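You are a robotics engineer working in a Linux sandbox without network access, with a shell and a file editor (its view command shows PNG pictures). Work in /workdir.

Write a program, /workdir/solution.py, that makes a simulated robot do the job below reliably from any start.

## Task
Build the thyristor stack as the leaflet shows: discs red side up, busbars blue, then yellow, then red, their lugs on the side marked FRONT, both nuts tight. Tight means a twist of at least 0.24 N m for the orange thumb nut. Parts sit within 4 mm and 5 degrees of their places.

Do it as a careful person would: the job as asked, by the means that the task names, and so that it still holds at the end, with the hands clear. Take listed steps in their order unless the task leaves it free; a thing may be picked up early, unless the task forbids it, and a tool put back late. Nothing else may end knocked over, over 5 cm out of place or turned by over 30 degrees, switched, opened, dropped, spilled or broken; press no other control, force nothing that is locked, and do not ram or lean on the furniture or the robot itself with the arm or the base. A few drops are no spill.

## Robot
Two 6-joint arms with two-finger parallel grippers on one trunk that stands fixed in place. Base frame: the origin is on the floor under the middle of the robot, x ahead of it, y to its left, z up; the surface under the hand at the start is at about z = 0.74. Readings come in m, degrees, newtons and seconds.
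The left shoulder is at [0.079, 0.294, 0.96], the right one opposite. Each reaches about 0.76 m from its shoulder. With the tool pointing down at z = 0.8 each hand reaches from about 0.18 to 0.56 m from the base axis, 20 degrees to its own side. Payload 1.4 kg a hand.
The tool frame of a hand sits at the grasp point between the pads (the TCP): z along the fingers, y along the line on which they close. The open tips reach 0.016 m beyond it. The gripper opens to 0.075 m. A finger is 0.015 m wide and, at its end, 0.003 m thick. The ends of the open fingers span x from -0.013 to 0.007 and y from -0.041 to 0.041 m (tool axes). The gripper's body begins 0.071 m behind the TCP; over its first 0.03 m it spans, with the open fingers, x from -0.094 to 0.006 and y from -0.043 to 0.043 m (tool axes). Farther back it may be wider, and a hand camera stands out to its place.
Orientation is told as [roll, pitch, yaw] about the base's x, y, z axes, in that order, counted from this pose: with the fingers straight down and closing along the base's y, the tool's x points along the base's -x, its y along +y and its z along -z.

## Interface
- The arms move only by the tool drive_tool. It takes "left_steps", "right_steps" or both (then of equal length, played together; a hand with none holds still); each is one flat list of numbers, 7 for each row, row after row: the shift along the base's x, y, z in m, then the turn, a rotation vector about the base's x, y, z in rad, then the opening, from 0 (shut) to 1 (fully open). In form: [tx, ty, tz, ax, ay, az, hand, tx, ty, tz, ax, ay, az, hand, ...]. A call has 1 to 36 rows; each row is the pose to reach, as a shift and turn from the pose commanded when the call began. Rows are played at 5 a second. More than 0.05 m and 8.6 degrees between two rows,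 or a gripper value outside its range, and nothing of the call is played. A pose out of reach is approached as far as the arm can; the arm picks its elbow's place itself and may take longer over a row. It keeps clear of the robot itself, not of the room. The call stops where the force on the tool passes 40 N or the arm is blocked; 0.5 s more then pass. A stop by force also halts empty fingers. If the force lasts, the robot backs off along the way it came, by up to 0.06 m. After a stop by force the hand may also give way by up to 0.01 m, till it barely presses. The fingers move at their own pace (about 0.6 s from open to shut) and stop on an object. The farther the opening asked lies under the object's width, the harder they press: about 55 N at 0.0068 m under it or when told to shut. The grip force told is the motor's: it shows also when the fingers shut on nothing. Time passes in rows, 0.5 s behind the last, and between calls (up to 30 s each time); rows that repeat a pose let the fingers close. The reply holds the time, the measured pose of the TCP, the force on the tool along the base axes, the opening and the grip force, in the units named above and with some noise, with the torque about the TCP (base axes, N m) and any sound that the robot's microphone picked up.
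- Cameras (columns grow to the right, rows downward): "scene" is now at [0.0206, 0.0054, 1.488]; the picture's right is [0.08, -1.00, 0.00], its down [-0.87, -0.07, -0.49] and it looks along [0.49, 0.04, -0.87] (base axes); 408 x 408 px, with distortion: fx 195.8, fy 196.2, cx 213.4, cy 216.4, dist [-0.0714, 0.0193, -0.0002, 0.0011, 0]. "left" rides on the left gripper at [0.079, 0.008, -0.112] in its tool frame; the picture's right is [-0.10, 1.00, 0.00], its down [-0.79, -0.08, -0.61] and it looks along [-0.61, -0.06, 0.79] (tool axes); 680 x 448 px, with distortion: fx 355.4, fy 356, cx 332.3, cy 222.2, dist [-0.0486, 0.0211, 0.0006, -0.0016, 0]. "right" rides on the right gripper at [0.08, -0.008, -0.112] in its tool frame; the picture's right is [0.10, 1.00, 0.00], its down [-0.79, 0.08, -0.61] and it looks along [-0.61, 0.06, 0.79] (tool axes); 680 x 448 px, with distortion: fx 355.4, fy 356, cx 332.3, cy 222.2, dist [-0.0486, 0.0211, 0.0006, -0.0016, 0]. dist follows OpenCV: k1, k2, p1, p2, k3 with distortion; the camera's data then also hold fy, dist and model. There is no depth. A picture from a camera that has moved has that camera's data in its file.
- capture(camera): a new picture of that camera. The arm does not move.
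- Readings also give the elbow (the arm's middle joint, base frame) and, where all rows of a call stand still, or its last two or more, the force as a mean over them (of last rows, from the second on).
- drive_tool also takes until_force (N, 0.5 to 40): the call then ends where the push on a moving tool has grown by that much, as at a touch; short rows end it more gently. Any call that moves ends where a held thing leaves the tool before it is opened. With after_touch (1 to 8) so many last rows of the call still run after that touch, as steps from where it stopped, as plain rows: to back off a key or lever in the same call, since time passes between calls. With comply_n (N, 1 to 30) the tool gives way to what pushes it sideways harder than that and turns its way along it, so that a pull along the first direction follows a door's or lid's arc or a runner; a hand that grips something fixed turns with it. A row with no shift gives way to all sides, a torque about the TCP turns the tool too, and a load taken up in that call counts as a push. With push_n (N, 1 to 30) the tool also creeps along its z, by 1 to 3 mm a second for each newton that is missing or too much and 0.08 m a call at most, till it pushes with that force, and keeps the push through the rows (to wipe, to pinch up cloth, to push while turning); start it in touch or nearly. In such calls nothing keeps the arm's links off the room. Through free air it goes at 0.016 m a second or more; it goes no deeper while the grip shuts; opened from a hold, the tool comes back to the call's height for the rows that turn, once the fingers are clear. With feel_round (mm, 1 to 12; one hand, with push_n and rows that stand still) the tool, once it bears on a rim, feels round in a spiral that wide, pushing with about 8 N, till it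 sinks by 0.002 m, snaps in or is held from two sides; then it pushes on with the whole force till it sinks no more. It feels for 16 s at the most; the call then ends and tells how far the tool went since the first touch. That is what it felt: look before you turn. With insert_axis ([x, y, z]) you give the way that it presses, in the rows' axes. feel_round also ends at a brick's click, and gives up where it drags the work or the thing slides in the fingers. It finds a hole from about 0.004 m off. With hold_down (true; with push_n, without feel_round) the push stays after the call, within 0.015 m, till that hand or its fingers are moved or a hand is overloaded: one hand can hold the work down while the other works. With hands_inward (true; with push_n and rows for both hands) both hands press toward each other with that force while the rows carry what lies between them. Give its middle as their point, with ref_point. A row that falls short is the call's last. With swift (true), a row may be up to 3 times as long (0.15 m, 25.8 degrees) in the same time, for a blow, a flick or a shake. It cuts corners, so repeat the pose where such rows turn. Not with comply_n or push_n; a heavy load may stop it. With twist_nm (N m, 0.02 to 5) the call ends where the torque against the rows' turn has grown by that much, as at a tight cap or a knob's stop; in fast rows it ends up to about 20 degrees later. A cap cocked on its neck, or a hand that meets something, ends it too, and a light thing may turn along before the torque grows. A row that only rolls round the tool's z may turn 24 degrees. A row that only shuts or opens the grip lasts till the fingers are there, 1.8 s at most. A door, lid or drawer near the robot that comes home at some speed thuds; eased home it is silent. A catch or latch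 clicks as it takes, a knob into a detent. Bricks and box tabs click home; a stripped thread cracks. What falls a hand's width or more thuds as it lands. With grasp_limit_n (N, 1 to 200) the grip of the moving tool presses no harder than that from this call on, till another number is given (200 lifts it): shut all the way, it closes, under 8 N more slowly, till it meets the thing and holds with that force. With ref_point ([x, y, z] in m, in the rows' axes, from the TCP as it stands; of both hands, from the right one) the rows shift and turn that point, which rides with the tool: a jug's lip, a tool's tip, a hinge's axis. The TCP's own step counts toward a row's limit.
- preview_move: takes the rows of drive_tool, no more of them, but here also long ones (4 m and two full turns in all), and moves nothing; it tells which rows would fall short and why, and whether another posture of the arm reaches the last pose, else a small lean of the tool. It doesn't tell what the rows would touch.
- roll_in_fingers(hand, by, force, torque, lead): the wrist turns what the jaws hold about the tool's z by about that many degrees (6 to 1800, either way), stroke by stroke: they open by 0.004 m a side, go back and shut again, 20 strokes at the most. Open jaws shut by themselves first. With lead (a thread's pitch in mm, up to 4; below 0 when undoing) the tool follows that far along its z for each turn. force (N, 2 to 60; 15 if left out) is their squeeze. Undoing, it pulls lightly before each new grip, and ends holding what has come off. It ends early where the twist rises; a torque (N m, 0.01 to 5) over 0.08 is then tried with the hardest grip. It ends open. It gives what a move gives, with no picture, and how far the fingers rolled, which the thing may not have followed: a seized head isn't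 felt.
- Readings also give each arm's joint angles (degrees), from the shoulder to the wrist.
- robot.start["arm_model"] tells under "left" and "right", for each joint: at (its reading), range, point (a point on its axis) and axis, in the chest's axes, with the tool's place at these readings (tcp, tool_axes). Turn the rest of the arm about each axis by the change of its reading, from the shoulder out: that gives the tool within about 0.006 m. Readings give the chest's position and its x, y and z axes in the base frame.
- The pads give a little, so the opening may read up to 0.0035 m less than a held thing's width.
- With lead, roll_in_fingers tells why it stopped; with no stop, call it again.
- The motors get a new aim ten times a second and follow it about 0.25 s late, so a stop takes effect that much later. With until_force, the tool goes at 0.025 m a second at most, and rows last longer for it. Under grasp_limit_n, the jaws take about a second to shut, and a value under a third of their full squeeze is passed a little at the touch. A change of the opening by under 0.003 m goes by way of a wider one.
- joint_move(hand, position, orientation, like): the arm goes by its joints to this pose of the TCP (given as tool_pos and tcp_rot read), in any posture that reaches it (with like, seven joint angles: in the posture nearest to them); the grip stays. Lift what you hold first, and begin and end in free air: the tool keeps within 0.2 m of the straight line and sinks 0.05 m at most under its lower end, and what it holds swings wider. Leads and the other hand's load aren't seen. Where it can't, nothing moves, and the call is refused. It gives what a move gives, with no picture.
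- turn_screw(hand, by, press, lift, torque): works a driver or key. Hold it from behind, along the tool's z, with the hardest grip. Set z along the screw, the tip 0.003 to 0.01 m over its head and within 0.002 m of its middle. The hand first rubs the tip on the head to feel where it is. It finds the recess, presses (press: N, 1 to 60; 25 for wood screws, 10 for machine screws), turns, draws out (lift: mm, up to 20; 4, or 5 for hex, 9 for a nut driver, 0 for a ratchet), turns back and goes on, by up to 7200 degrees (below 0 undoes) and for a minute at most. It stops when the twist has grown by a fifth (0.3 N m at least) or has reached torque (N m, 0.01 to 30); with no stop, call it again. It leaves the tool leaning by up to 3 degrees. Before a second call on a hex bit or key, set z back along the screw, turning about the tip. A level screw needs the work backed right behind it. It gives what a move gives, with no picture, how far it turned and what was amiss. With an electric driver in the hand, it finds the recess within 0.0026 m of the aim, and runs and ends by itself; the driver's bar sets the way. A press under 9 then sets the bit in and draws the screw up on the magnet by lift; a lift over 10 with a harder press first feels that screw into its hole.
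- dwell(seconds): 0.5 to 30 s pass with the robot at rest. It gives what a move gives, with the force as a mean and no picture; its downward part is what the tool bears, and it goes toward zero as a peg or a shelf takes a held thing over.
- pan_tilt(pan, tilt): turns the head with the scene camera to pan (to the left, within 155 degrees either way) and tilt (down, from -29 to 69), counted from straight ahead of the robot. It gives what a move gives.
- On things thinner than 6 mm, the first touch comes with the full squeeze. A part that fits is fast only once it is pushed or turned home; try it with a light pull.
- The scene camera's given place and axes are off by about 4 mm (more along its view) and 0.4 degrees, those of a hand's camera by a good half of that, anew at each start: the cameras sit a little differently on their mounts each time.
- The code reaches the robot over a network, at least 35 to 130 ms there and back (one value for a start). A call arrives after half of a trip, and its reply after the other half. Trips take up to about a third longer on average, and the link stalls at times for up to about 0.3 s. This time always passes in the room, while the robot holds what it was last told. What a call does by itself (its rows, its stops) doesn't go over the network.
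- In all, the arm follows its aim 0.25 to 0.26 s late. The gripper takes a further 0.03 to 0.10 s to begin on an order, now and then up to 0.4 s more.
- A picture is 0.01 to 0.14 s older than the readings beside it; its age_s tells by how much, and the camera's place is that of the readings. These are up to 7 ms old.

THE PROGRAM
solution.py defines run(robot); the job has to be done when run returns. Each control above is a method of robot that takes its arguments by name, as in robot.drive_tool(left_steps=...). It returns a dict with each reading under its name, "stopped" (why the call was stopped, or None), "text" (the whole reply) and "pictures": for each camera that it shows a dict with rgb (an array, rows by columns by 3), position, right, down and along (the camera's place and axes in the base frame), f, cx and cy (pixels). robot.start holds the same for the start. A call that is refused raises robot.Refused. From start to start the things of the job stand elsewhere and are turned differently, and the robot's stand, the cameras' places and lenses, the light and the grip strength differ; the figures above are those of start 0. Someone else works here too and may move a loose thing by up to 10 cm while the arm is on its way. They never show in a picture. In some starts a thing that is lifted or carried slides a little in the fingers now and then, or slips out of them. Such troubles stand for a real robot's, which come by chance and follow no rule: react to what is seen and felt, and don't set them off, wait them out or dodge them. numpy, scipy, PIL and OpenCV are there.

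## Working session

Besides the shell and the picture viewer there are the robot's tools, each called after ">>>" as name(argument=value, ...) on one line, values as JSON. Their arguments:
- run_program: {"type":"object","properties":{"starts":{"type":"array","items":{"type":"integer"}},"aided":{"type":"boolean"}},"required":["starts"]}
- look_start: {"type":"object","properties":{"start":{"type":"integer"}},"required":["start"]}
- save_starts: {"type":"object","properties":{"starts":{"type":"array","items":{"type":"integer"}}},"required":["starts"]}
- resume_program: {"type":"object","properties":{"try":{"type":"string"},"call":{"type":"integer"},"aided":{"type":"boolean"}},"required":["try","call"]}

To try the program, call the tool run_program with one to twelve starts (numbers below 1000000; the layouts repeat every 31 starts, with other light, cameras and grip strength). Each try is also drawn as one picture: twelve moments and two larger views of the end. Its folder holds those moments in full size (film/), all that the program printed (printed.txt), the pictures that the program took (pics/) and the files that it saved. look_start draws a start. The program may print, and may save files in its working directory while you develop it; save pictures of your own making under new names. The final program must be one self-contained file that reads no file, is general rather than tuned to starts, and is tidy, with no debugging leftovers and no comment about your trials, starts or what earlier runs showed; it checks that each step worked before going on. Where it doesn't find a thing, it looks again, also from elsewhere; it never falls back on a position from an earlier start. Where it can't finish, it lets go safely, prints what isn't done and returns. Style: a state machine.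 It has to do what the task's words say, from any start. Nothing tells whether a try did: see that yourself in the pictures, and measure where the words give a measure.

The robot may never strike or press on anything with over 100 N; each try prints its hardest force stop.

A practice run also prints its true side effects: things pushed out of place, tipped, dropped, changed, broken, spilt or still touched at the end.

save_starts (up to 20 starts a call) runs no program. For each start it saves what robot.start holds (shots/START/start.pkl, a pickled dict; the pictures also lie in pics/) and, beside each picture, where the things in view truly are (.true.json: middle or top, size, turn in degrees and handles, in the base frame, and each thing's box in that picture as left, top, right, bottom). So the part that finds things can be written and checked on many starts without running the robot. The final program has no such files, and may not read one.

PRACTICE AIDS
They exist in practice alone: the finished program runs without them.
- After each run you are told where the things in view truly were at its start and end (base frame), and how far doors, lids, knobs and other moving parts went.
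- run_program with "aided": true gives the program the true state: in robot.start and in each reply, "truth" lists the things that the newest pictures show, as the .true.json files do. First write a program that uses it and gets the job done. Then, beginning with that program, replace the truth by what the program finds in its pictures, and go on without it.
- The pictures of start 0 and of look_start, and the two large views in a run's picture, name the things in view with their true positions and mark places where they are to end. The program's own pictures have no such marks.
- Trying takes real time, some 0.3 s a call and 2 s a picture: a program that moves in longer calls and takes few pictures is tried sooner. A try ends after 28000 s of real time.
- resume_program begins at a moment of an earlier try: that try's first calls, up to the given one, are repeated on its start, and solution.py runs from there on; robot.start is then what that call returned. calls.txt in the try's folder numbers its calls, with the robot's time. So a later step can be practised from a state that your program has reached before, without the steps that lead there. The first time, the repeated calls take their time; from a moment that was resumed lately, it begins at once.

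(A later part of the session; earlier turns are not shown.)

```bash
cd /workdir; ls; ls dev runs; cat dev/kin.py; cat dev/base.py
```

```text
a.png
b.png
dbg_007_start7.png
dbg_008_start0.png
dbg_008_start21.png
dbg_008_start22.png
dev
m.png
m2.png
pics
runs
shots
solution.py
start0
survey.py
survey2.py
t2.txt
dev:
base.py
cams.pkl
cams2.pkl
collect.py
crop.py
dims.pkl
err.pkl
kin.py
mock.py
mont.py
see0.py
t1.py
t2.py
t3.py
t4.py
t5.py

runs:
002_start1
004_start0
005_start0
006_start0
007_start0
007_start21
007_start7
008_start0
008_start21
008_start22
import numpy as np
from scipy.spatial.transform import Rotation as Rot
R0 = np.diag([-1.0, 1.0, -1.0])
def rpy2R(rpy):
    return Rot.from_euler('xyz', rpy, degrees=True).as_matrix() @ R0
def R2rpy(R):
    return Rot.from_matrix(R @ R0.T).as_euler('xyz', degrees=True)
def rotv(v):
    import cv2
    return cv2.Rodrigues(np.asarray(v,float))[0]
def logR(R):
    import cv2
    return cv2.Rodrigues(R)[0].ravel()
def tool(yaw,pitch,roll=0):
    "tool leaning forward by pitch, heading yaw"
    return Rot.from_euler('ZYX',[yaw,-pitch,roll],degrees=True).as_matrix()@R0
IDX=[0,1,3,4,5,6]
class Kin:
    def __init__(s,start,side):
        m=start['arm_model'][side]; c=np.array(start['chest position'])
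        s.at=np.radians(np.array(m['at'])[IDX]); s.rng=np.radians(np.array(m['range'])[IDX])
        s.pt=np.array(m['point'])[IDX]+c; s.ax=np.array(m['axis'])[IDX]; s.ax/=np.linalg.norm(s.ax,axis=1)[:,None]
        s.tcp=np.array(m['tcp'])+c
        u,_,vt=np.linalg.svd(np.array(m['tool_axes']).T); s.R=u@vt
    def fk(s,q,jac=False):
        R=np.eye(3);t=np.zeros(3);P=[];A=[]
        for i in range(6):
            P.append(R@s.pt[i]+t);A.append(R@s.ax[i])
            Ri=rotv(s.ax[i]*(q[i]-s.at[i]))
            t=t+R@(s.pt[i]-Ri@s.pt[i]);R=R@Ri
        p=R@s.tcp+t;Rt=R@s.R
        if not jac: return p,Rt
        A=np.array(A);P=np.array(P)
        return p,Rt,np.vstack([np.cross(A,p-P).T,A.T]),P
    def ik(s,p,R,q0=None,it=60):
        if q0 is None:
            q=np.radians([0,40,70,50,90,0.]); d=np.array(p)-s.pt[0]; q[0]=np.arctan2(d[1],d[0])*s.ax[0][2]
        else: q=q0.copy()
        W=np.array([1,1,1,.2,.2,.2])
        lo=s.rng[:,0].copy();lo[2]=np.radians(14)
        for k in range(it):
            pp,RR,J,_=s.fk(q,True)
            e=np.r_[p-pp,logR(R@RR.T)]*W
            if np.linalg.norm(e)<1e-5:break
            Jw=J*W[:,None]
            dq=np.linalg.solve(Jw.T@Jw+1e-4*np.eye(6),Jw.T@e)
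            dq*=min(1,0.4/np.abs(dq).max())
            q=np.clip(q+dq,lo,s.rng[:,1])
        return q,np.linalg.norm(e)
import time, pickle, cv2
class Arm:
    def __init__(s, robot, side):
        s.robot=robot; s.side=side
        r=robot.start
        s.p=np.array(r[side+'_tool_pos']); s.R=rpy2R(r[side+'_tcp_rot']); s.g=min(1,r[side+'_opening']/0.075)
        s.last=r; s.K=Kin(ST or r,side)
    def go(s,p=None,R=None,g=None,step=0.04,ang=7.0,hold=0,**kw):
        p=s.p if p is None else np.array(p,float); R=s.R if R is None else R; g=s.g if g is None else g
        rv=Rot.from_matrix(R@s.R.T).as_rotvec()
        n=int(max(1,np.ceil(np.linalg.norm(p-s.p)/step),np.ceil(np.degrees(np.linalg.norm(rv))/ang)))
        rows=[]
        for i in range(1,n+1):
            rows+=list((p-s.p)*i/n)+list(rv*i/n)+[g]
            q,e=s.K.ik(s.p+(p-s.p)*i/n,rotv(rv*i/n)@s.R)
            if e>1e-3: print('   IK miss row',i,e,np.round(np.degrees(q)))
        rows+=rows[-7:]*hold
        t=time.time()
        r=s.robot.drive_tool(**{s.side+'_steps':[float(x) for x in rows]},**kw)
        s.p=p;s.R=R;s.g=g;s.last=r
        if r['stopped'] or np.linalg.norm(p-r[s.side+'_tool_pos'])>.02: s.p=np.array(r[s.side+'_tool_pos']);s.R=rpy2R(r[s.side+'_tcp_rot']);print('resync')
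        print(s.side,'go',np.round(p,4),np.round(R2rpy(R),1),'->',r[s.side+'_tool_pos'],r[s.side+'_tcp_rot'],r[s.side+'_ft_force'],r[s.side+'_opening'],r['stopped'],'t',r['time'],'real %.1f'%(time.time()-t))
        return r
ST=None
```

```bash
cd /workdir; cat dev/see0.py; cat solution.py
```

```text
import numpy as np, cv2
from kin import *
Z=np.array([0,0,1.])
def T(R=np.eye(3),p=(0,0,0)):
    M=np.eye(4);M[:3,:3]=R;M[:3,3]=p;return M
def inv(M): return T(M[:3,:3].T,-M[:3,:3].T@M[:3,3])
def app(M,P): return P@M[:3,:3].T+M[:3,3]
def rz(d): return rotv([0,0,np.radians(d)])
class Pic:
    def __init__(s,p):
        s.rgb=p['rgb'];s.h,s.w=s.rgb.shape[:2]
        u,_,vt=np.linalg.svd(np.c_[p['right'],p['down'],p['along']]);s.T0=T(u@vt,p['position']);s.T=s.T0.copy()
        s.f=np.array([p['f'],p.get('fy',p['f'])]);s.c=np.array([p['cx'],p['cy']]);s.k=np.array(p['dist'])
        s.img=cv2.GaussianBlur(s.rgb.astype(np.float32),(0,0),0.7)
        gx=cv2.Scharr(s.img,-1,1,0)/32;gy=cv2.Scharr(s.img,-1,0,1)/32
        s.gx,s.gy=gx,gy
    def proj(s,C):
        z=np.maximum(C[...,2],1e-3);x=C[...,0]/z;y=C[...,1]/z;r=np.minimum(x*x+y*y,2.5)
        k1,k2,p1,p2,_=s.k;g=1+k1*r+k2*r*r
        return np.stack([x*g+2*p1*x*y+p2*(r+2*x*x),y*g+p1*(r+2*y*y)+2*p2*x*y],-1)*s.f+s.c
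    def uv(s,P): return s.proj(app(inv(s.T),P))
    def ray(s,uv):
        K=np.array([[s.f[0],0,s.c[0]],[0,s.f[1],s.c[1]],[0,0,1]])
        n=cv2.undistortPoints(np.array(uv,float).reshape(-1,1,2),K,s.k).reshape(-1,2)
        return np.c_[n,np.ones(len(n))]@s.T[:3,:3].T
    def hit(s,uv,z):
        d=s.ray(uv);return s.T[:3,3]+d*((z-s.T[2,3])/d[:,2])[:,None]
def samp(im,uv):
    return cv2.remap(im,uv[...,0].astype(np.float32),uv[...,1].astype(np.float32),cv2.INTER_LINEAR,borderMode=cv2.BORDER_REPLICATE)
class Shape:
    def __init__(s): s.E=[];s.cyl=[];s.sol=[]
    def line(s,a,b,n1,n2,n,sil=0,dark=(0,0,0)):
        a,b=np.array(a,float),np.array(b,float)
        for t in (np.arange(n)+.5)/n: s.E.append(np.r_[a+(b-a)*t,(b-a)/np.linalg.norm(b-a),n1,n2,dark,sil])
    def circle(s,c,r,up,out,n,sil=0,dark=0):
        for a in np.arange(n)*2*np.pi/n:
            e=np.array([np.cos(a),np.sin(a),0])
            s.E.append(np.r_[c+r*e,np.cross(Z,e),up*Z,out*e,dark*e,sil])
    def box(s,lo,hi,n=(12,7,2),sil=0,skip=()):
        s.solid(lo,hi);B=np.array([lo,hi],float);I=np.eye(3)
        for k in range(3):
            if not n[k]: continue
            i,j=(k+1)%3,(k+2)%3
            for a in(0,1):
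                for b in(0,1):
                    if k<2 and 'bottom' in skip and (a if i==2 else b)==0: continue
                    p=np.zeros(3);p[i]=B[a,i];p[j]=B[b,j];q=p.copy();p[k]=B[0,k];q[k]=B[1,k]
                    s.line(p,q,I[i]*(2*a-1),I[j]*(2*b-1),n[k],sil)
    def solid(s,lo,hi):
        s.sol.append(np.c_[np.r_[np.eye(3),-np.eye(3)],np.r_[hi,-np.array(lo)]])
    def drum(s,x,r,z0,z1,n=0,sil=0,dark=0,m=3):
        a=np.arange(12)*np.pi/6;N=np.c_[np.cos(a),np.sin(a),0*a]
        s.sol.append(np.r_[np.c_[N,N[:,0]*x+r*.97],[[0,0,1,z1],[0,0,-1,-z0]]])
        if n: s.circle([x,0,z1],r,1,1,n,sil,dark);s.circle([x,0,z0],r,-1,1,n,1,dark)
        for z in z0+(z1-z0)*(np.arange(m)+.5)/m: s.cyl.append([x,0,z,r,dark])
    def ring(s,z,D):
        for r,o in((D['ro'],1),(D['ri'],-1)):
            s.circle([0,0,z+D['rh']],r,1,o,20,1,-o);s.circle([0,0,z],r,-1,o,20,1,-o)
    def done(s):
        s.E=np.array(s.E);s.cyl=np.array(s.cyl).reshape(-1,5);return s
    def edges(s,eye):
        E=s.E;v=eye-E[:,:3];v/=np.linalg.norm(v,axis=1)[:,None];a=(v*E[:,6:9]).sum(1);b=(v*E[:,9:12]).sum(1)
        ok=np.where(E[:,15]>0,(a>0)^(b>0),(a>0)|(b>0))
        ok&=~((E[:,15]==0)&(np.abs(E[:,12:15]).sum(1)>0)&(a<.08))
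        P,Tn,Dk=[E[:,:3]],[E[:,3:6]],[E[:,12:15]];oks=[ok]
        if len(s.cyl):
            C=s.cyl[:,:3];r=s.cyl[:,3:4];d=(eye-C)*[1,1,0];l=np.linalg.norm(d,axis=1)[:,None];d/=l;c=np.minimum(r/l,.99)
            for sg in(1,-1):
                e=d*c+sg*np.cross(Z,d)*np.sqrt(1-c*c)
                P.append(C+r*e);Tn.append(np.tile(Z,(len(C),1)));Dk.append(e*s.cyl[:,4:5]);oks.append(np.ones(len(C),bool))
        return np.vstack(P),np.vstack(Tn),np.vstack(Dk),np.concatenate(oks)
D0=dict(fh=.012,ro=.019,ri=.0165,rh=.0025,rs=.041,r1=.0052,z1=.163,r2=.004,z3=.188,bh=.022,bl=.055,bw=.028,bhole=.0065,
 ir=.021,ib=.015,iz0=.004,iz1=.014,iz2=.018,dr=.0245,db=.015,dz0=.004,dz1=.016,dz2=.02,
 sl=.054,sw=.015,st=.002,shole=.0065,lw=.009,ly=.05,lx=.022,lh=.024,cl=.058,cw=.015,ch=.01,chole=.005,nr=.0155,nz0=.005,nz1=.02,nhole=.004,fl=.065,fw=.0375)
def shapes(D):
    S={}
    s=Shape();s.box((-D['fl'],-D['fw'],0),(D['fl'],D['fw'],D['fh']));s.ring(D['fh'],D)
    for x in(-D['rs'],D['rs']):
        s.drum(x,D['r1'],D['fh'],D['z1'],dark=-1,m=16);s.circle([x,0,D['fh']],D['r1'],-1,1,10,1,-1)
        s.drum(x,D['r2'],D['z1']+.003,D['z3'],m=4);s.circle([x,0,D['z3']],D['r2'],1,1,10,1)
    S['stack foot']=s.done()
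    s=Shape();s.box((-D['bl'],-D['bw'],0),(D['bl'],D['bw'],D['bh']),n=(12,7,0),skip=['bottom']);s.ring(D['bh'],D)
    for x in(-D['rs'],D['rs']):s.circle([x,0,D['bh']],D['bhole'],1,-1,12,0,-1)
    S['cooling block']=s.done()
    s=Shape();s.drum(0,D['ir'],D['iz0'],D['iz1'],24);s.drum(0,D['ib'],D['iz1'],D['iz2'],20,m=0);S['brown insulator']=s.done()
    s=Shape();s.drum(0,D['dr'],D['dz0'],D['dz1'],24);s.drum(0,D['db'],D['dz1'],D['dz2'],20,m=0);S['disc thyristor']=s.done()
    for nm,k in(('blue',-1),('yellow',0),('red',1)):
        s=Shape();s.box((-D['sl'],-D['sw'],0),(D['sl'],D['sw'],D['st']),n=(12,4,0),sil=1);x=k*D['lx']
        s.box((x-D['lw'],-D['ly'],0),(x+D['lw'],-D['sw'],D['st']),n=(0,4,0),sil=1)
        s.box((x-D['lw'],-D['ly'],0),(x+D['lw'],-D['ly']+D['st'],D['lh']),n=(4,0,4),sil=1)
        for x in(-D['rs'],D['rs']):s.circle([x,0,D['st']],D['shole'],1,-1,12,1);s.circle([x,0,0],D['shole'],-1,-1,12,1)
        S[nm+'-tipped busbar']=s.done()
    s=Shape();s.box((-D['cl'],-D['cw'],0),(D['cl'],D['cw'],D['ch']),n=(12,4,1))
    for x in(-D['rs'],D['rs']):s.circle([x,0,D['ch']],D['chole'],1,-1,10,0,-1)
    S['clamp bar']=s.done()
    s=Shape();s.drum(0,D['nr'],D['nz0'],D['nz1'],24,sil=1);s.circle([0,0,D['nz1']],D['nhole'],1,-1,8,0,-1);S['orange thumb nut']=s.done()
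    return S
def hidden(eye,P,solids):
    out=np.zeros(len(P),bool);d=P-eye;l=np.linalg.norm(d,axis=1)
    for H in solids:
        a=d@H[:,:3].T;b=H[:,3]-H[:,:3]@eye-3e-4
        with np.errstate(divide='ignore',invalid='ignore'): t=b/a
        out|=np.where(a<0,t,0).max(1)<np.minimum(np.where(a>0,t,9).min(1),1-.001/l)
    return out
def move_solid(H,M):
    n=H[:,:3]@M[:3,:3].T;return np.c_[n,H[:,3]+n@M[:3,3]]
from scipy.spatial import ConvexHull
def hull(P,grow=0):
    e=np.unique(np.round(ConvexHull(P).equations,6),axis=0);return np.c_[e[:,:3],grow-e[:,3]]
def gripper(op,grow=.003):
    out=[]
    for sg in(1,-1):
        h=op/2
        out.append(hull([(x,sg*(h+y),z) for x,y,z in[(.003,0,.016),(-.004,0,.016),(.003,.003,.016),(-.004,.003,.016),(.006,0,-.07),(.006,.025,-.07),(.006,.02,-.045),(-.065,0,-.062),(-.065,.025,-.062)]],grow))
        out.append(hull([(x,sg*(h+y),z) for x in(.006,-.094) for y in(-.002,.025) for z in(-.058,-.072)],grow))
    out.append(hull([(x,y,z) for x in(.006,-.094) for y in(-.045,.045) for z in(-.062,-.1)],grow))
    return out
def truth_pose(t):
    n=t['name'];R=rz(t['yaw']);c=np.array(t['centre'])
    off=np.array([0,-.0175 if 'busbar' in n else 0,t['size'][2]/2])
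    p=c-R@off;p[2]=t['foot_top_z'][0]
    return T(R,p)
def search(pic,uv,n,pol,L,sig):
    o=np.arange(-L,L+.01,.5);q=uv[:,None]+o[None,:,None]*n[:,None]
    gx,gy=samp(pic.gx,q),samp(pic.gy,q)
    gn=gx*n[:,0,None,None]+gy*n[:,1,None,None];gt=gy*n[:,0,None,None]-gx*n[:,1,None,None]
    m=np.linalg.norm(gn,axis=2);mt=np.linalg.norm(gt,axis=2)
    pk=np.zeros_like(m,bool);pk[:,1:-1]=(m[:,1:-1]>=m[:,:-2])&(m[:,1:-1]>m[:,2:])
    ok=pk&(mt<.6*m)&(m>1.8)&(pol[:,None]*gn.sum(2)<=0)
    sc=ok*np.minimum(m,12)**.5*np.exp(-.5*(o/sig)**2)
    k=sc.argmax(1);i=np.arange(len(k));found=sc[i,k]>0;k=np.clip(k,1,len(o)-2)
    a,b,c=m[i,k-1],m[i,k],m[i,k+1]
    return o[k]+.25*(a-c)/np.minimum(a-2*b+c,-1e-6),found,b
def features(pic,bodies,extra=()):
    "bodies: list of (shape,pose)"
    eye=pic.T[:3,3];sol=list(extra)+[move_solid(H,M) for s,M in bodies for H in s.sol];out=[]
    for bi,(s,M) in enumerate(bodies):
        P,Tn,Dk,ok=s.edges(app(inv(M),eye));idx=np.nonzero(ok)[0]
        out.append(np.c_[app(M,P[idx]),Tn[idx]@M[:3,:3].T,Dk[idx]@M[:3,:3].T,np.full(len(idx),bi),idx])
    F=np.vstack(out);uv=pic.uv(F[:,:3]);z=app(inv(pic.T),F[:,:3])[:,2]
    ok=(uv>3).all(1)&(uv<[pic.w-4,pic.h-4]).all(1)&(z>.03);F=F[ok];F=F[~hidden(eye,F[:,:3],sol)]
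    uv=pic.uv(F[:,:3]);t=pic.uv(F[:,:3]+1e-4*F[:,3:6])-uv;n=np.c_[-t[:,1],t[:,0]];n/=np.linalg.norm(n,axis=1)[:,None]+1e-12
    pol=np.sign(((pic.uv(F[:,:3]+1e-4*F[:,6:9])-uv)*n).sum(1))
    return F,uv,n,pol
def draw(pic,bodies,extra=(),sc=2):
    im=cv2.resize(pic.rgb[:,:,::-1],None,fx=sc,fy=sc,interpolation=cv2.INTER_CUBIC)
    F,uv,n,pol=features(pic,bodies,extra)
    for u,m in zip(uv,n):
        a=(u+.5)*sc-.5;t=np.array([m[1],-m[0]])*2
        cv2.line(im,tuple(np.int32((a-t)*16)),tuple(np.int32((a+t)*16)),(255,0,255),1,cv2.LINE_AA,4)
    return im[::-1,::-1].copy()
def cam_jac(pic,P,n):
    "d(normal offset)/d(camera twist in the camera frame)"
    C=app(inv(pic.T),P);g=np.stack([((pic.proj(C+1e-5*e)-pic.proj(C))*n).sum(1)/1e-5 for e in np.eye(3)],1)
    return -np.c_[g,np.cross(C,g)]
def twist(x): return T(rotv(x[3:]),x[:3])
def coarse(pic,bodies,extra,span=50):
    best=(-1,None);T0=pic.T.copy()
    g=[cv2.GaussianBlur(a,(0,0),1.5) for a in(pic.gx,pic.gy)]
    resp=[]
    for a in np.arange(8)*np.pi/8:
        gn=np.linalg.norm(g[0]*np.cos(a)+g[1]*np.sin(a),axis=2);gt=np.linalg.norm(g[1]*np.cos(a)-g[0]*np.sin(a),axis=2)
        r=np.clip((gn-gt*1.5)/3,0,1);r=cv2.dilate(r,np.ones((3,3)));resp.append(cv2.copyMakeBorder(r-cv2.blur(r,(25,25)),span,span,span,span,0,value=0))
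    for roll in np.arange(-6,6.1,1.5):
        pic.T=T0@T(rz(roll));F,uv,n,pol=features(pic,bodies,extra)
        k=np.round(np.arctan2(n[:,1],n[:,0])/np.pi*8).astype(int)%8;acc=0
        for (u,v),j in zip(np.round(uv).astype(int),k):acc=acc+resp[j][v:v+2*span+1,u:u+2*span+1]
        acc=acc/len(k);i,j=np.unravel_index(acc.argmax(),acc.shape)
        if acc.max()>best[0]:best=(acc.max(),pic.T@T(rotv([(i-span)/pic.f[1],-(j-span)/pic.f[0],0])))
    pic.T=best[1];return best[0]
def fit_cam(pic,bodies,extra,Ls=(12,8,6,4,3,3,2,2)):
    for L in Ls:
        ex=[move_solid(H,pic.T) for H in extra]
        F,uv,n,pol=features(pic,bodies,ex);d,ok,m=search(pic,uv,n,pol,L,L*.7);J=cam_jac(pic,F[:,:3],n);x=np.zeros(6)
        for it in range(5):
            r=d-J@x;w=ok/(1+(r/(L*(.5 if it<2 else .25)))**2)**2
            x=np.linalg.solve((J.T*w)@J+np.diag([1e3]*3+[10]*3),(J.T*w)@d)
        pic.T=pic.T@twist(x)
    return (ok&(abs(r)<1)).mean(),len(r)
import numpy as np
from scipy.spatial.transform import Rotation as Rot
R0 = np.diag([-1.0, 1.0, -1.0])
def rpy2R(rpy):
    return Rot.from_euler('xyz', rpy, degrees=True).as_matrix() @ R0
def R2rpy(R):
    return Rot.from_matrix(R @ R0.T).as_euler('xyz', degrees=True)
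def rotv(v):
    import cv2
    return cv2.Rodrigues(np.asarray(v,float))[0]
def logR(R):
    import cv2
    return cv2.Rodrigues(R)[0].ravel()
def tool(yaw,pitch,roll=0):
    "tool leaning forward by pitch, heading yaw"
    return Rot.from_euler('ZYX',[yaw,-pitch,roll],degrees=True).as_matrix()@R0
IDX=[0,1,3,4,5,6]
class Kin:
    def __init__(s,start,side):
        m=start['arm_model'][side]; c=np.array(start['chest position'])
        s.at=np.radians(np.array(m['at'])[IDX]); s.rng=np.radians(np.array(m['range'])[IDX])
        s.pt=np.array(m['point'])[IDX]+c; s.ax=np.array(m['axis'])[IDX]; s.ax/=np.linalg.norm(s.ax,axis=1)[:,None]
        s.tcp=np.array(m['tcp'])+c
        u,_,vt=np.linalg.svd(np.array(m['tool_axes']).T); s.R=u@vt
    def fk(s,q,jac=False):
        R=np.eye(3);t=np.zeros(3);P=[];A=[]
        for i in range(6):
            P.append(R@s.pt[i]+t);A.append(R@s.ax[i])
            Ri=rotv(s.ax[i]*(q[i]-s.at[i]))
            t=t+R@(s.pt[i]-Ri@s.pt[i]);R=R@Ri
        p=R@s.tcp+t;Rt=R@s.R
        if not jac: return p,Rt
        A=np.array(A);P=np.array(P)
        return p,Rt,np.vstack([np.cross(A,p-P).T,A.T]),P
    def ik(s,p,R,q0=None,it=60):
        if q0 is None:
            q=np.radians([0,40,70,50,90,0.]); d=np.array(p)-s.pt[0]; q[0]=np.arctan2(d[1],d[0])*s.ax[0][2]
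        else: q=q0.copy()
        W=np.array([1,1,1,.2,.2,.2])
        lo=s.rng[:,0].copy();lo[2]=np.radians(14)
        for k in range(it):
            pp,RR,J,_=s.fk(q,True)
            e=np.r_[p-pp,logR(R@RR.T)]*W
            if np.linalg.norm(e)<1e-5:break
            Jw=J*W[:,None]
            dq=np.linalg.solve(Jw.T@Jw+1e-4*np.eye(6),Jw.T@e)
            dq*=min(1,0.4/np.abs(dq).max())
            q=np.clip(q+dq,lo,s.rng[:,1])
        return q,np.linalg.norm(e)
import time, pickle, cv2
class Arm:
    def __init__(s, robot, side):
        s.robot=robot; s.side=side
        r=robot.start
        s.p=np.array(r[side+'_tool_pos']); s.R=rpy2R(r[side+'_tcp_rot']); s.g=min(1,r[side+'_opening']/0.075)
        s.last=r; s.K=Kin(ST or r,side)
    def go(s,p=None,R=None,g=None,step=0.04,ang=7.0,hold=0,**kw):
        p=s.p if p is None else np.array(p,float); R=s.R if R is None else R; g=s.g if g is None else g
        rv=Rot.from_matrix(R@s.R.T).as_rotvec()
        n=int(max(1,np.ceil(np.linalg.norm(p-s.p)/step),np.ceil(np.degrees(np.linalg.norm(rv))/ang)))
        rows=[]
        for i in range(1,n+1):
            rows+=list((p-s.p)*i/n)+list(rv*i/n)+[g]
            q,e=s.K.ik(s.p+(p-s.p)*i/n,rotv(rv*i/n)@s.R)
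            if e>1e-3: print('   IK miss row',i,e,np.round(np.degrees(q)))
        rows+=rows[-7:]*hold
        t=time.time()
        r=s.robot.drive_tool(**{s.side+'_steps':[float(x) for x in rows]},**kw)
        s.p=p;s.R=R;s.g=g;s.last=r
        if r['stopped'] or np.linalg.norm(p-r[s.side+'_tool_pos'])>.02: s.p=np.array(r[s.side+'_tool_pos']);s.R=rpy2R(r[s.side+'_tcp_rot']);print('resync')
        if r['stopped']: print(s.side,'go',np.round(p,4),np.round(R2rpy(R),1),'->',r[s.side+'_tool_pos'],r[s.side+'_tcp_rot'],r[s.side+'_ft_force'],r[s.side+'_opening'],r['stopped'],'t',r['time'],'real %.1f'%(time.time()-t))
        return r
ST=None
def grip_points():
    P=[]
    for y in (-.055,0,.055):
        for x,z in [(0,.016),(0,-.02),(-.03,-.03),(0.006,-.065),(-.045,-.065),(-.094,-.065),(-.094,-.09),(0.006,-.09)]:
            P.append((x,y,z))
    P+=[(.087,0,-.122),(.04,0,-.12),(-.045,0,-.13),(-.1,0,-.17),(-.045,0,-.17)]
    return np.array(P)
GP=grip_points()
def clear(p,R,foot):
    W=p+GP@R.T
    if W[:,2].min()<0.80: return False
    X=np.array([-1,-1,0])/2**.5;Y=np.array([1,-1,0])/2**.5
    d=W-foot;x=d@X;y=d@Y
    for sx in(-.041,.041):
        dist=np.sqrt((x-sx)**2+y**2+np.maximum(0,W[:,2]-.928)**2)
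        if dist.min()<.045:return False
    if y.max()>0.12 or x.min()<-.2 or W[:,1].max()>(0.35 if p[1]>.1 and R[1,2]<0 else 0.12): return False
    return True
LOG=[]
def snap(robot,A):
    r=robot.capture(camera=A.side)
    d={k:v for k,v in A.last.items() if k not in('text','pictures')}
    d['pic']=r['pictures'][A.side];d['side']=A.side;d['truth']=r.get('truth');d['cmd']=(A.p.copy(),A.R.copy(),A.g)
    LOG.append(d)
def path_ok(A,p,R,foot):
    rv=logR(R@A.R.T);q=None
    for t in np.linspace(0,1,12)[1:]:
        pp=A.p+(p-A.p)*t;RR=rotv(rv*t)@A.R
        if not clear(pp,RR,foot):return False
        q,e=A.K.ik(pp,RR,q)
        if e>1e-4 or np.degrees(q[2])<30: return False
    return True
def run(robot):
    rng=np.random.default_rng(int(abs(robot.start['left_tool_pos'][1])*1e4))
    L=Arm(robot,'left'); Rr=Arm(robot,'right')
    r=robot.start
    L.go([0.26,0.24,1.0],tool(-20,10));Rr.go([0.25,-0.40,1.0],tool(0,10))
    r=robot.capture(camera='scene')
    tr=r['truth'];tr=tr['things'] if isinstance(tr,dict) else tr
    LOG.append(dict(side='scene',pic=r['pictures']['scene'],truth=tr,start={k:v for k,v in robot.start.items() if k!='pictures'}))
    foot=np.array([t for t in tr+robot.start['truth'] if t['name']=='stack foot'][0]['centre']);foot[2]=0.75
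    for A,yaw0 in((L,-40),(Rr,35)):
        A.go([0.33,0.15 if A is L else -0.2,0.98],tool(yaw0*.7,25))
        n=0
        for k in range(3000):
            yaw=yaw0+rng.uniform(-40,40);pit=rng.uniform(0,45)
            R=tool(yaw,pit,rng.normal()*4)
            view=R@np.array([-np.sin(np.radians(22)),0,np.cos(np.radians(22))])
            cam=foot+rng.normal(size=3)*[.04,.04,.02]-view*rng.uniform(.18,.4)
            p=cam-R@np.array([.079,0,-.112])
            if not path_ok(A,p,R,foot):continue
            A.go(p,R,1.0 if n%4 else rng.choice([0,.25,.5,.75]),hold=1);snap(robot,A);n+=1
            if n>=22:break
        A.go([A.p[0],A.p[1],max(A.p[2],.97)],g=1)
        A.go([0.33,0.15 if A is L else -0.2,0.98],tool(yaw0*.7,25))
        A.go([0.26,0.24 if A is L else -0.4,1.0],tool(-20 if A is L else 0,10))
    L.go([0.33,0.17,1.0],tool(-40,35));L.go([0.34,0.05,1.0],tool(-85,62))
    for y,g in [(0,0),(90,0),(90,1),(-60,1)]:
        Rr.go([0.33,-0.14,0.97],tool(y,0),g,hold=3);L.last=Rr.last;snap(robot,L)
    pickle.dump(LOG,open('log.pkl','wb'))
```

View /workdir/start0/pics/000_scene.png

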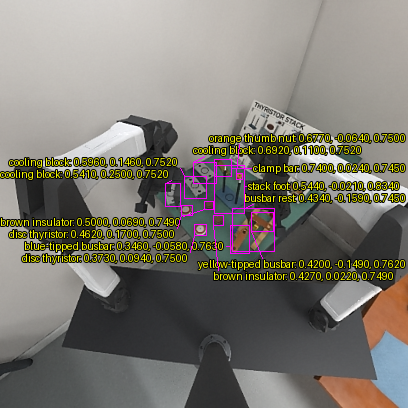

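```bash
cd /workdir; ls runs/005_start0 runs/005_start0/pics runs/006_start0/pics | head -60; cat start0/pics/000_scene.true.json 2>/dev/null | head -5; python -c "
import json
t=json.load(open('shots/0/pics/000_scene.true.json'))
print(t if not isinstance(t,list) else '\n'.join(map(str,t)))"; cat dev/mont.py dev/crop.py; cat dev/t5.py
```

```text
runs/005_start0:
calls.txt
film
film.png
pics
printed.txt
solution.py

runs/005_start0/pics:
000_left.json
000_left.png
000_right.json
000_right.png
000_scene.json
000_scene.png
004_right.json
004_right.png
007_right.json
007_right.png
009_right.json
009_right.png
011_right.json
011_right.png
013_right.json
013_right.png
016_right.json
016_right.png
018_right.json
018_right.png
020_right.json
020_right.png
022_right.json
022_right.png
025_right.json
025_right.png
027_right.json
027_right.png
029_right.json
029_right.png

runs/006_start0/pics:
000_left.json
000_left.png
000_right.json
000_right.png
000_scene.json
000_scene.png
005_left.json
005_left.png
007_left.json
007_left.png
010_left.json
010_left.png
012_left.json
012_left.png
015_left.json
015_left.png
017_left.json
017_left.png
019_left.json
{'time_s': 0.0, 'things': [{'name': 'brown insulator', 'centre': [0.5, 0.069, 0.749], 'size': [0.042, 0.042, 0.018], 'yaw': -132.0, 'tilt': 0, 'foot_top_z': [0.74, 0.758], 'box': [204, 201, 213, 209]}, {'name': 'blue-tipped busbar', 'centre': [0.346, -0.058, 0.763], 'size': [0.108, 0.065, 0.024], 'yaw': 152.0, 'tilt': 17, 'foot_top_z': [0.74, 0.785], 'box': [230, 225, 249, 253]}, {'name': 'cooling block', 'centre': [0.541, 0.25, 0.752], 'size': [0.11, 0.056, 0.025], 'yaw': -158.0, 'tilt': 0, 'foot_top_z': [0.74, 0.765], 'box': [165, 183, 180, 206]}, {'name': 'disc thyristor', 'centre': [0.462, 0.17, 0.75], 'size': [0.05, 0.05, 0.02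], 'yaw': -149.0, 'tilt': 0, 'foot_top_z': [0.74, 0.76], 'box': [181, 205, 192, 215]}, {'name': 'yellow-tipped busbar', 'centre': [0.42, -0.149, 0.762], 'size': [0.108, 0.065, 0.024], 'yaw': -125.0, 'tilt': 0, 'foot_top_z': [0.75, 0.774], 'box': [251, 212, 273, 231]}, {'name': 'cooling block', 'centre': [0.596, 0.146, 0.752], 'size': [0.11, 0.056, 0.025], 'yaw': -142.0, 'tilt': 0, 'foot_top_z': [0.74, 0.765], 'box': [184, 176, 206, 198]}, {'name': 'disc thyristor', 'centre': [0.373, 0.094, 0.75], 'size': [0.05, 0.05, 0.02], 'yaw': 146.0, 'tilt': 0, 'foot_top_z': [0.74, 0.76], 'box': [194, 224, 206, 235]}, {'name': 'red-tipped busbar', 'centre': [0.501, -0.207, 0.762], 'size': [0.108, 0.065, 0.024], 'yaw': -125.0, 'tilt': 0, 'foot_top_z': [0.75, 0.774]}, {'name': 'cooling block', 'centre': [0.692, 0.11, 0.752], 'size': [0.11, 0.056, 0.025], 'yaw': -137.0, 'tilt': 0, 'foot_top_z': [0.74, 0.765], 'box': [193, 162, 216, 183]}, {'name': 'brown insulator', 'centre': [0.427, 0.022, 0.749], 'size': [0.042, 0.042, 0.018], 'yaw': 24.0, 'tilt': 0, 'foot_top_z': [0.74, 0.758], 'box': [213, 215, 223, 225]}, {'name': 'clamp bar', 'centre': [0.74, 0.024, 0.745], 'size': [0.116, 0.03, 0.01], 'yaw': -149.0, 'tilt': 0, 'foot_top_z': [0.74, 0.75], 'box': [214, 159, 231, 176]}, {'name': 'orange thumb nut', 'centre': [0.677, -0.064, 0.75], 'size': [0.032, 0.032, 0.02], 'yaw': 118.0, 'tilt': 0, 'foot_top_z': [0.74, 0.76], 'box': [236, 173, 242, 179]}, {'name': 'orange thumb nut', 'centre': [0.585, -0.144, 0.75], 'size': [0.032, 0.032, 0.02], 'yaw': 67.0, 'tilt': 0, 'foot_top_z': [0.74, 0.76]}, {'name': 'busbar rest', 'centre': [0.434, -0.159, 0.745], 'size': [0.108, 0.25, 0.01], 'yaw': -125.0, 'tilt': 0, 'foot_top_z': [0.74, 0.75], 'box': [232, 208, 274, 251]}, {'name': 'stack foot', 'centre':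 [0.544, -0.021, 0.834], 'size': [0.13, 0.075, 0.188], 'yaw': -135.0, 'tilt': 0, 'foot_top_z': [0.74, 0.928], 'box': [214, 165, 244, 213]}]}
import sys,cv2,numpy as np,os
# mont.py out cols scale files...
out,cols,sc=sys.argv[1],int(sys.argv[2]),float(sys.argv[3])
ims=[]
for f in sys.argv[4:]:
    im=cv2.imread(f)
    if 'scene' not in f and 'film' not in f and 'dbg' not in f: im=im[::-1,::-1].copy()
    im=cv2.resize(im,None,fx=sc,fy=sc,interpolation=cv2.INTER_CUBIC if sc>1 else cv2.INTER_AREA)
    cv2.putText(im,os.path.basename(f)[:-4],(5,15),0,.5,(0,255,255),1)
    ims.append(im)
H=max(i.shape[0] for i in ims);W=max(i.shape[1] for i in ims)
ims=[cv2.copyMakeBorder(i,0,H-i.shape[0],0,W-i.shape[1],0) for i in ims]
while len(ims)%cols: ims.append(ims[0]*0)
cv2.imwrite(out,np.vstack([np.hstack(ims[i:i+cols]) for i in range(0,len(ims),cols)]))
import sys,cv2,numpy as np
# crop.py out scale (file x0 y0 x1 y1)...   coordinates in the turned picture
out,sc=sys.argv[1],float(sys.argv[2]);a=sys.argv[3:]
ims=[]
for i in range(0,len(a),5):
    im=cv2.imread(a[i])
    if 'scene' not in a[i] and 'dbg' not in a[i]: im=im[::-1,::-1]
    x0,y0,x1,y1=map(int,a[i+1:i+5])
    ims.append(cv2.resize(im[y0:y1,x0:x1],None,fx=sc,fy=sc,interpolation=cv2.INTER_CUBIC))
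H=max(i.shape[0] for i in ims)
cv2.imwrite(out,np.hstack([cv2.copyMakeBorder(i,0,H-i.shape[0],0,4,0) for i in ims]))
import sys,pickle;sys.path.insert(0,'dev')
from see0 import *
np.set_printoptions(precision=2,suppress=True,linewidth=220)
DATA=pickle.load(open('dev/err.pkl','rb'))
def sk(v):return np.array([[0,-v[2],v[1]],[v[2],0,-v[0]],[-v[1],v[0],0]])
d=np.radians(1)
for name in ['off','off+comp','off+comp+mount','+dir','+base']:
  print(name)
  for run,side,rows in DATA:
    A=[];b=[]
    for q,J,e,tau,R,p,sg in rows:
        c=[J*d*2]
        if name!='off':c.append(J[:,1:5]*tau[1:5]/[10,5,1,1]*d*2)
        if name not in('off','off+comp'):
            c.append(np.r_[R*.0015,np.zeros((3,3))]);c.append(np.r_[sk(R@[.079,0,-.112])@R,R]*d*.2)
        if name=='+dir':c.append(J*sg*d*.5)
        if name=='+base':c.append(np.r_[np.eye(3)*.002,np.zeros((3,3))]);c.append(np.r_[-sk(p-[0,0,.96]),np.eye(3)]*d*.3)
        W=np.array([1/.0005]*3+[1/(.15*d)]*3)
        A.append(np.hstack(c)*W[:,None]);b.append(e*W)
    A=np.vstack(A);b=np.concatenate(b);x=np.linalg.solve(A.T@A+np.eye(A.shape[1]),A.T@b)
    r=((b-A@x).reshape(-1,6)/W)*([1e3]*3+[1/d]*3)
    print(' ',run,side,'rms',r.std(0),'off',x[:6]*2,'comp',x[6:10]*2,x[10:] )
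```

```bash
cd /workdir; python dev/mont.py m.png 3 0.9 runs/006_start0/pics/0{05,07,10,12,15,17}_left.png; python dev/mont.py m2.png 3 0.9 runs/005_start0/pics/0{04,07,09,11,13,16}_right.png; cat runs/008_start0/printed.txt | tail -20
```

```text
(no output)
```

View /workdir/m.png

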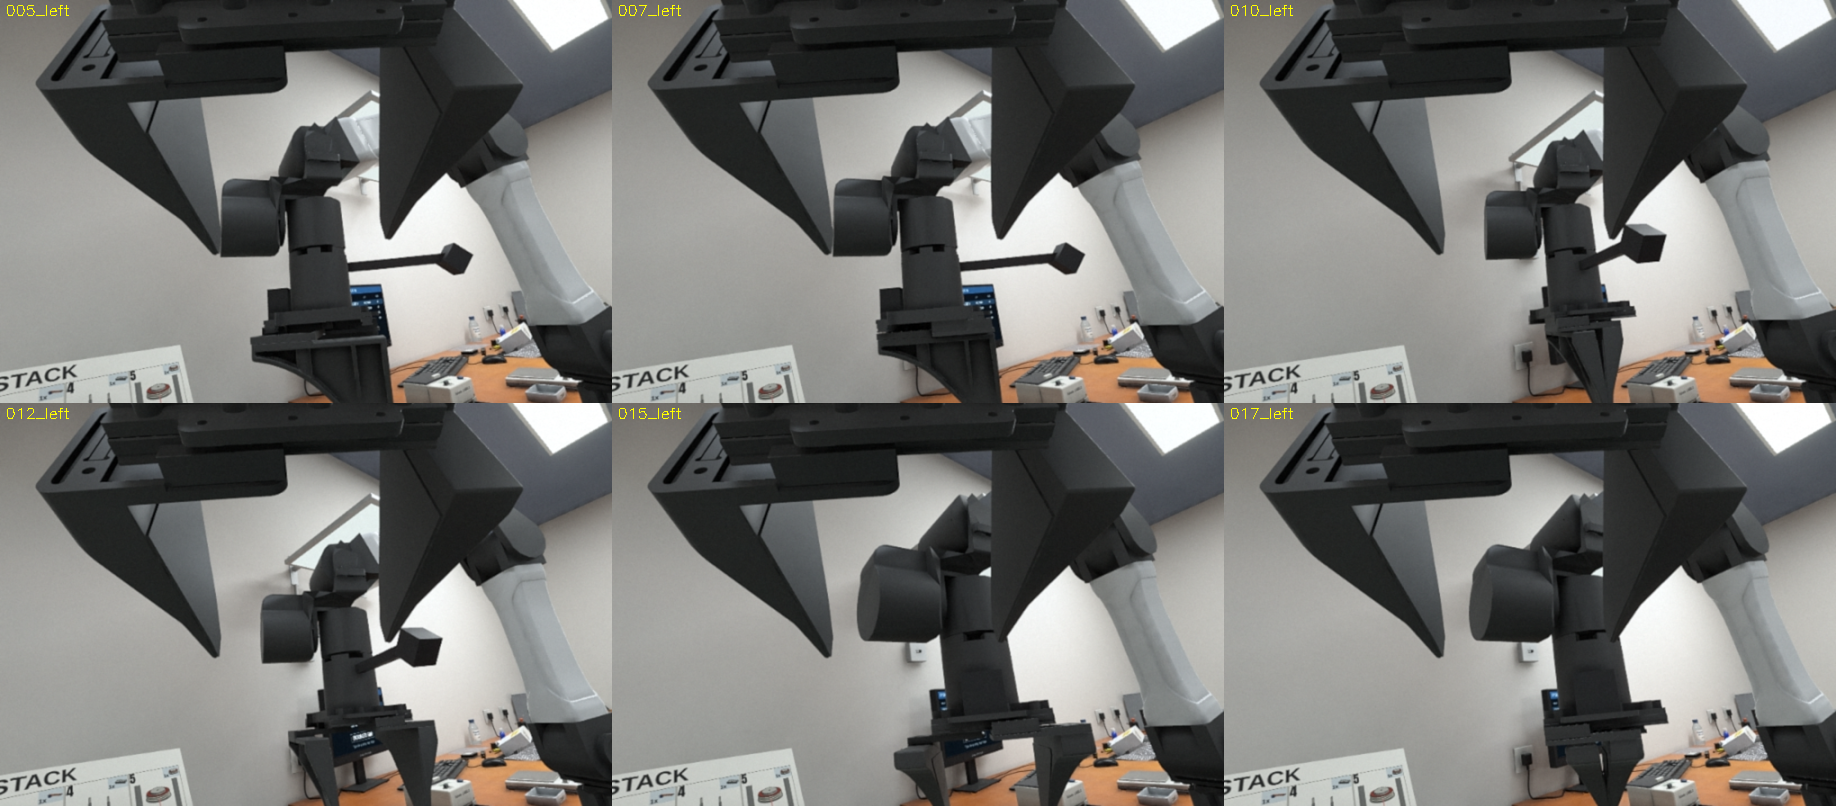

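View /workdir/m2.png

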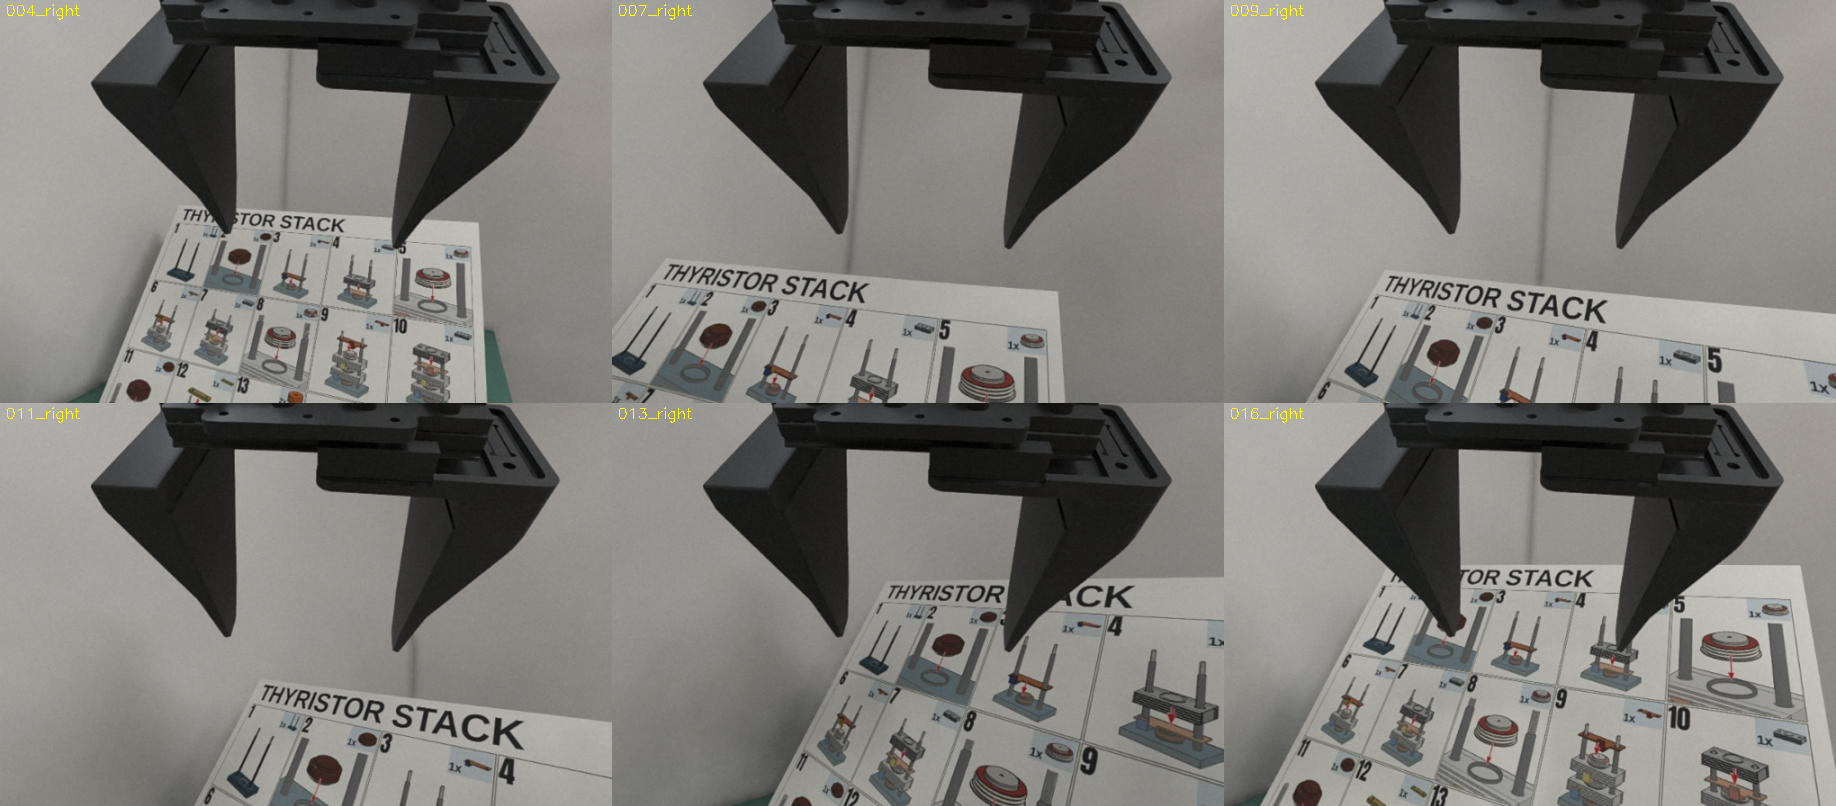

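View /workdir/runs/008_start0/film.png

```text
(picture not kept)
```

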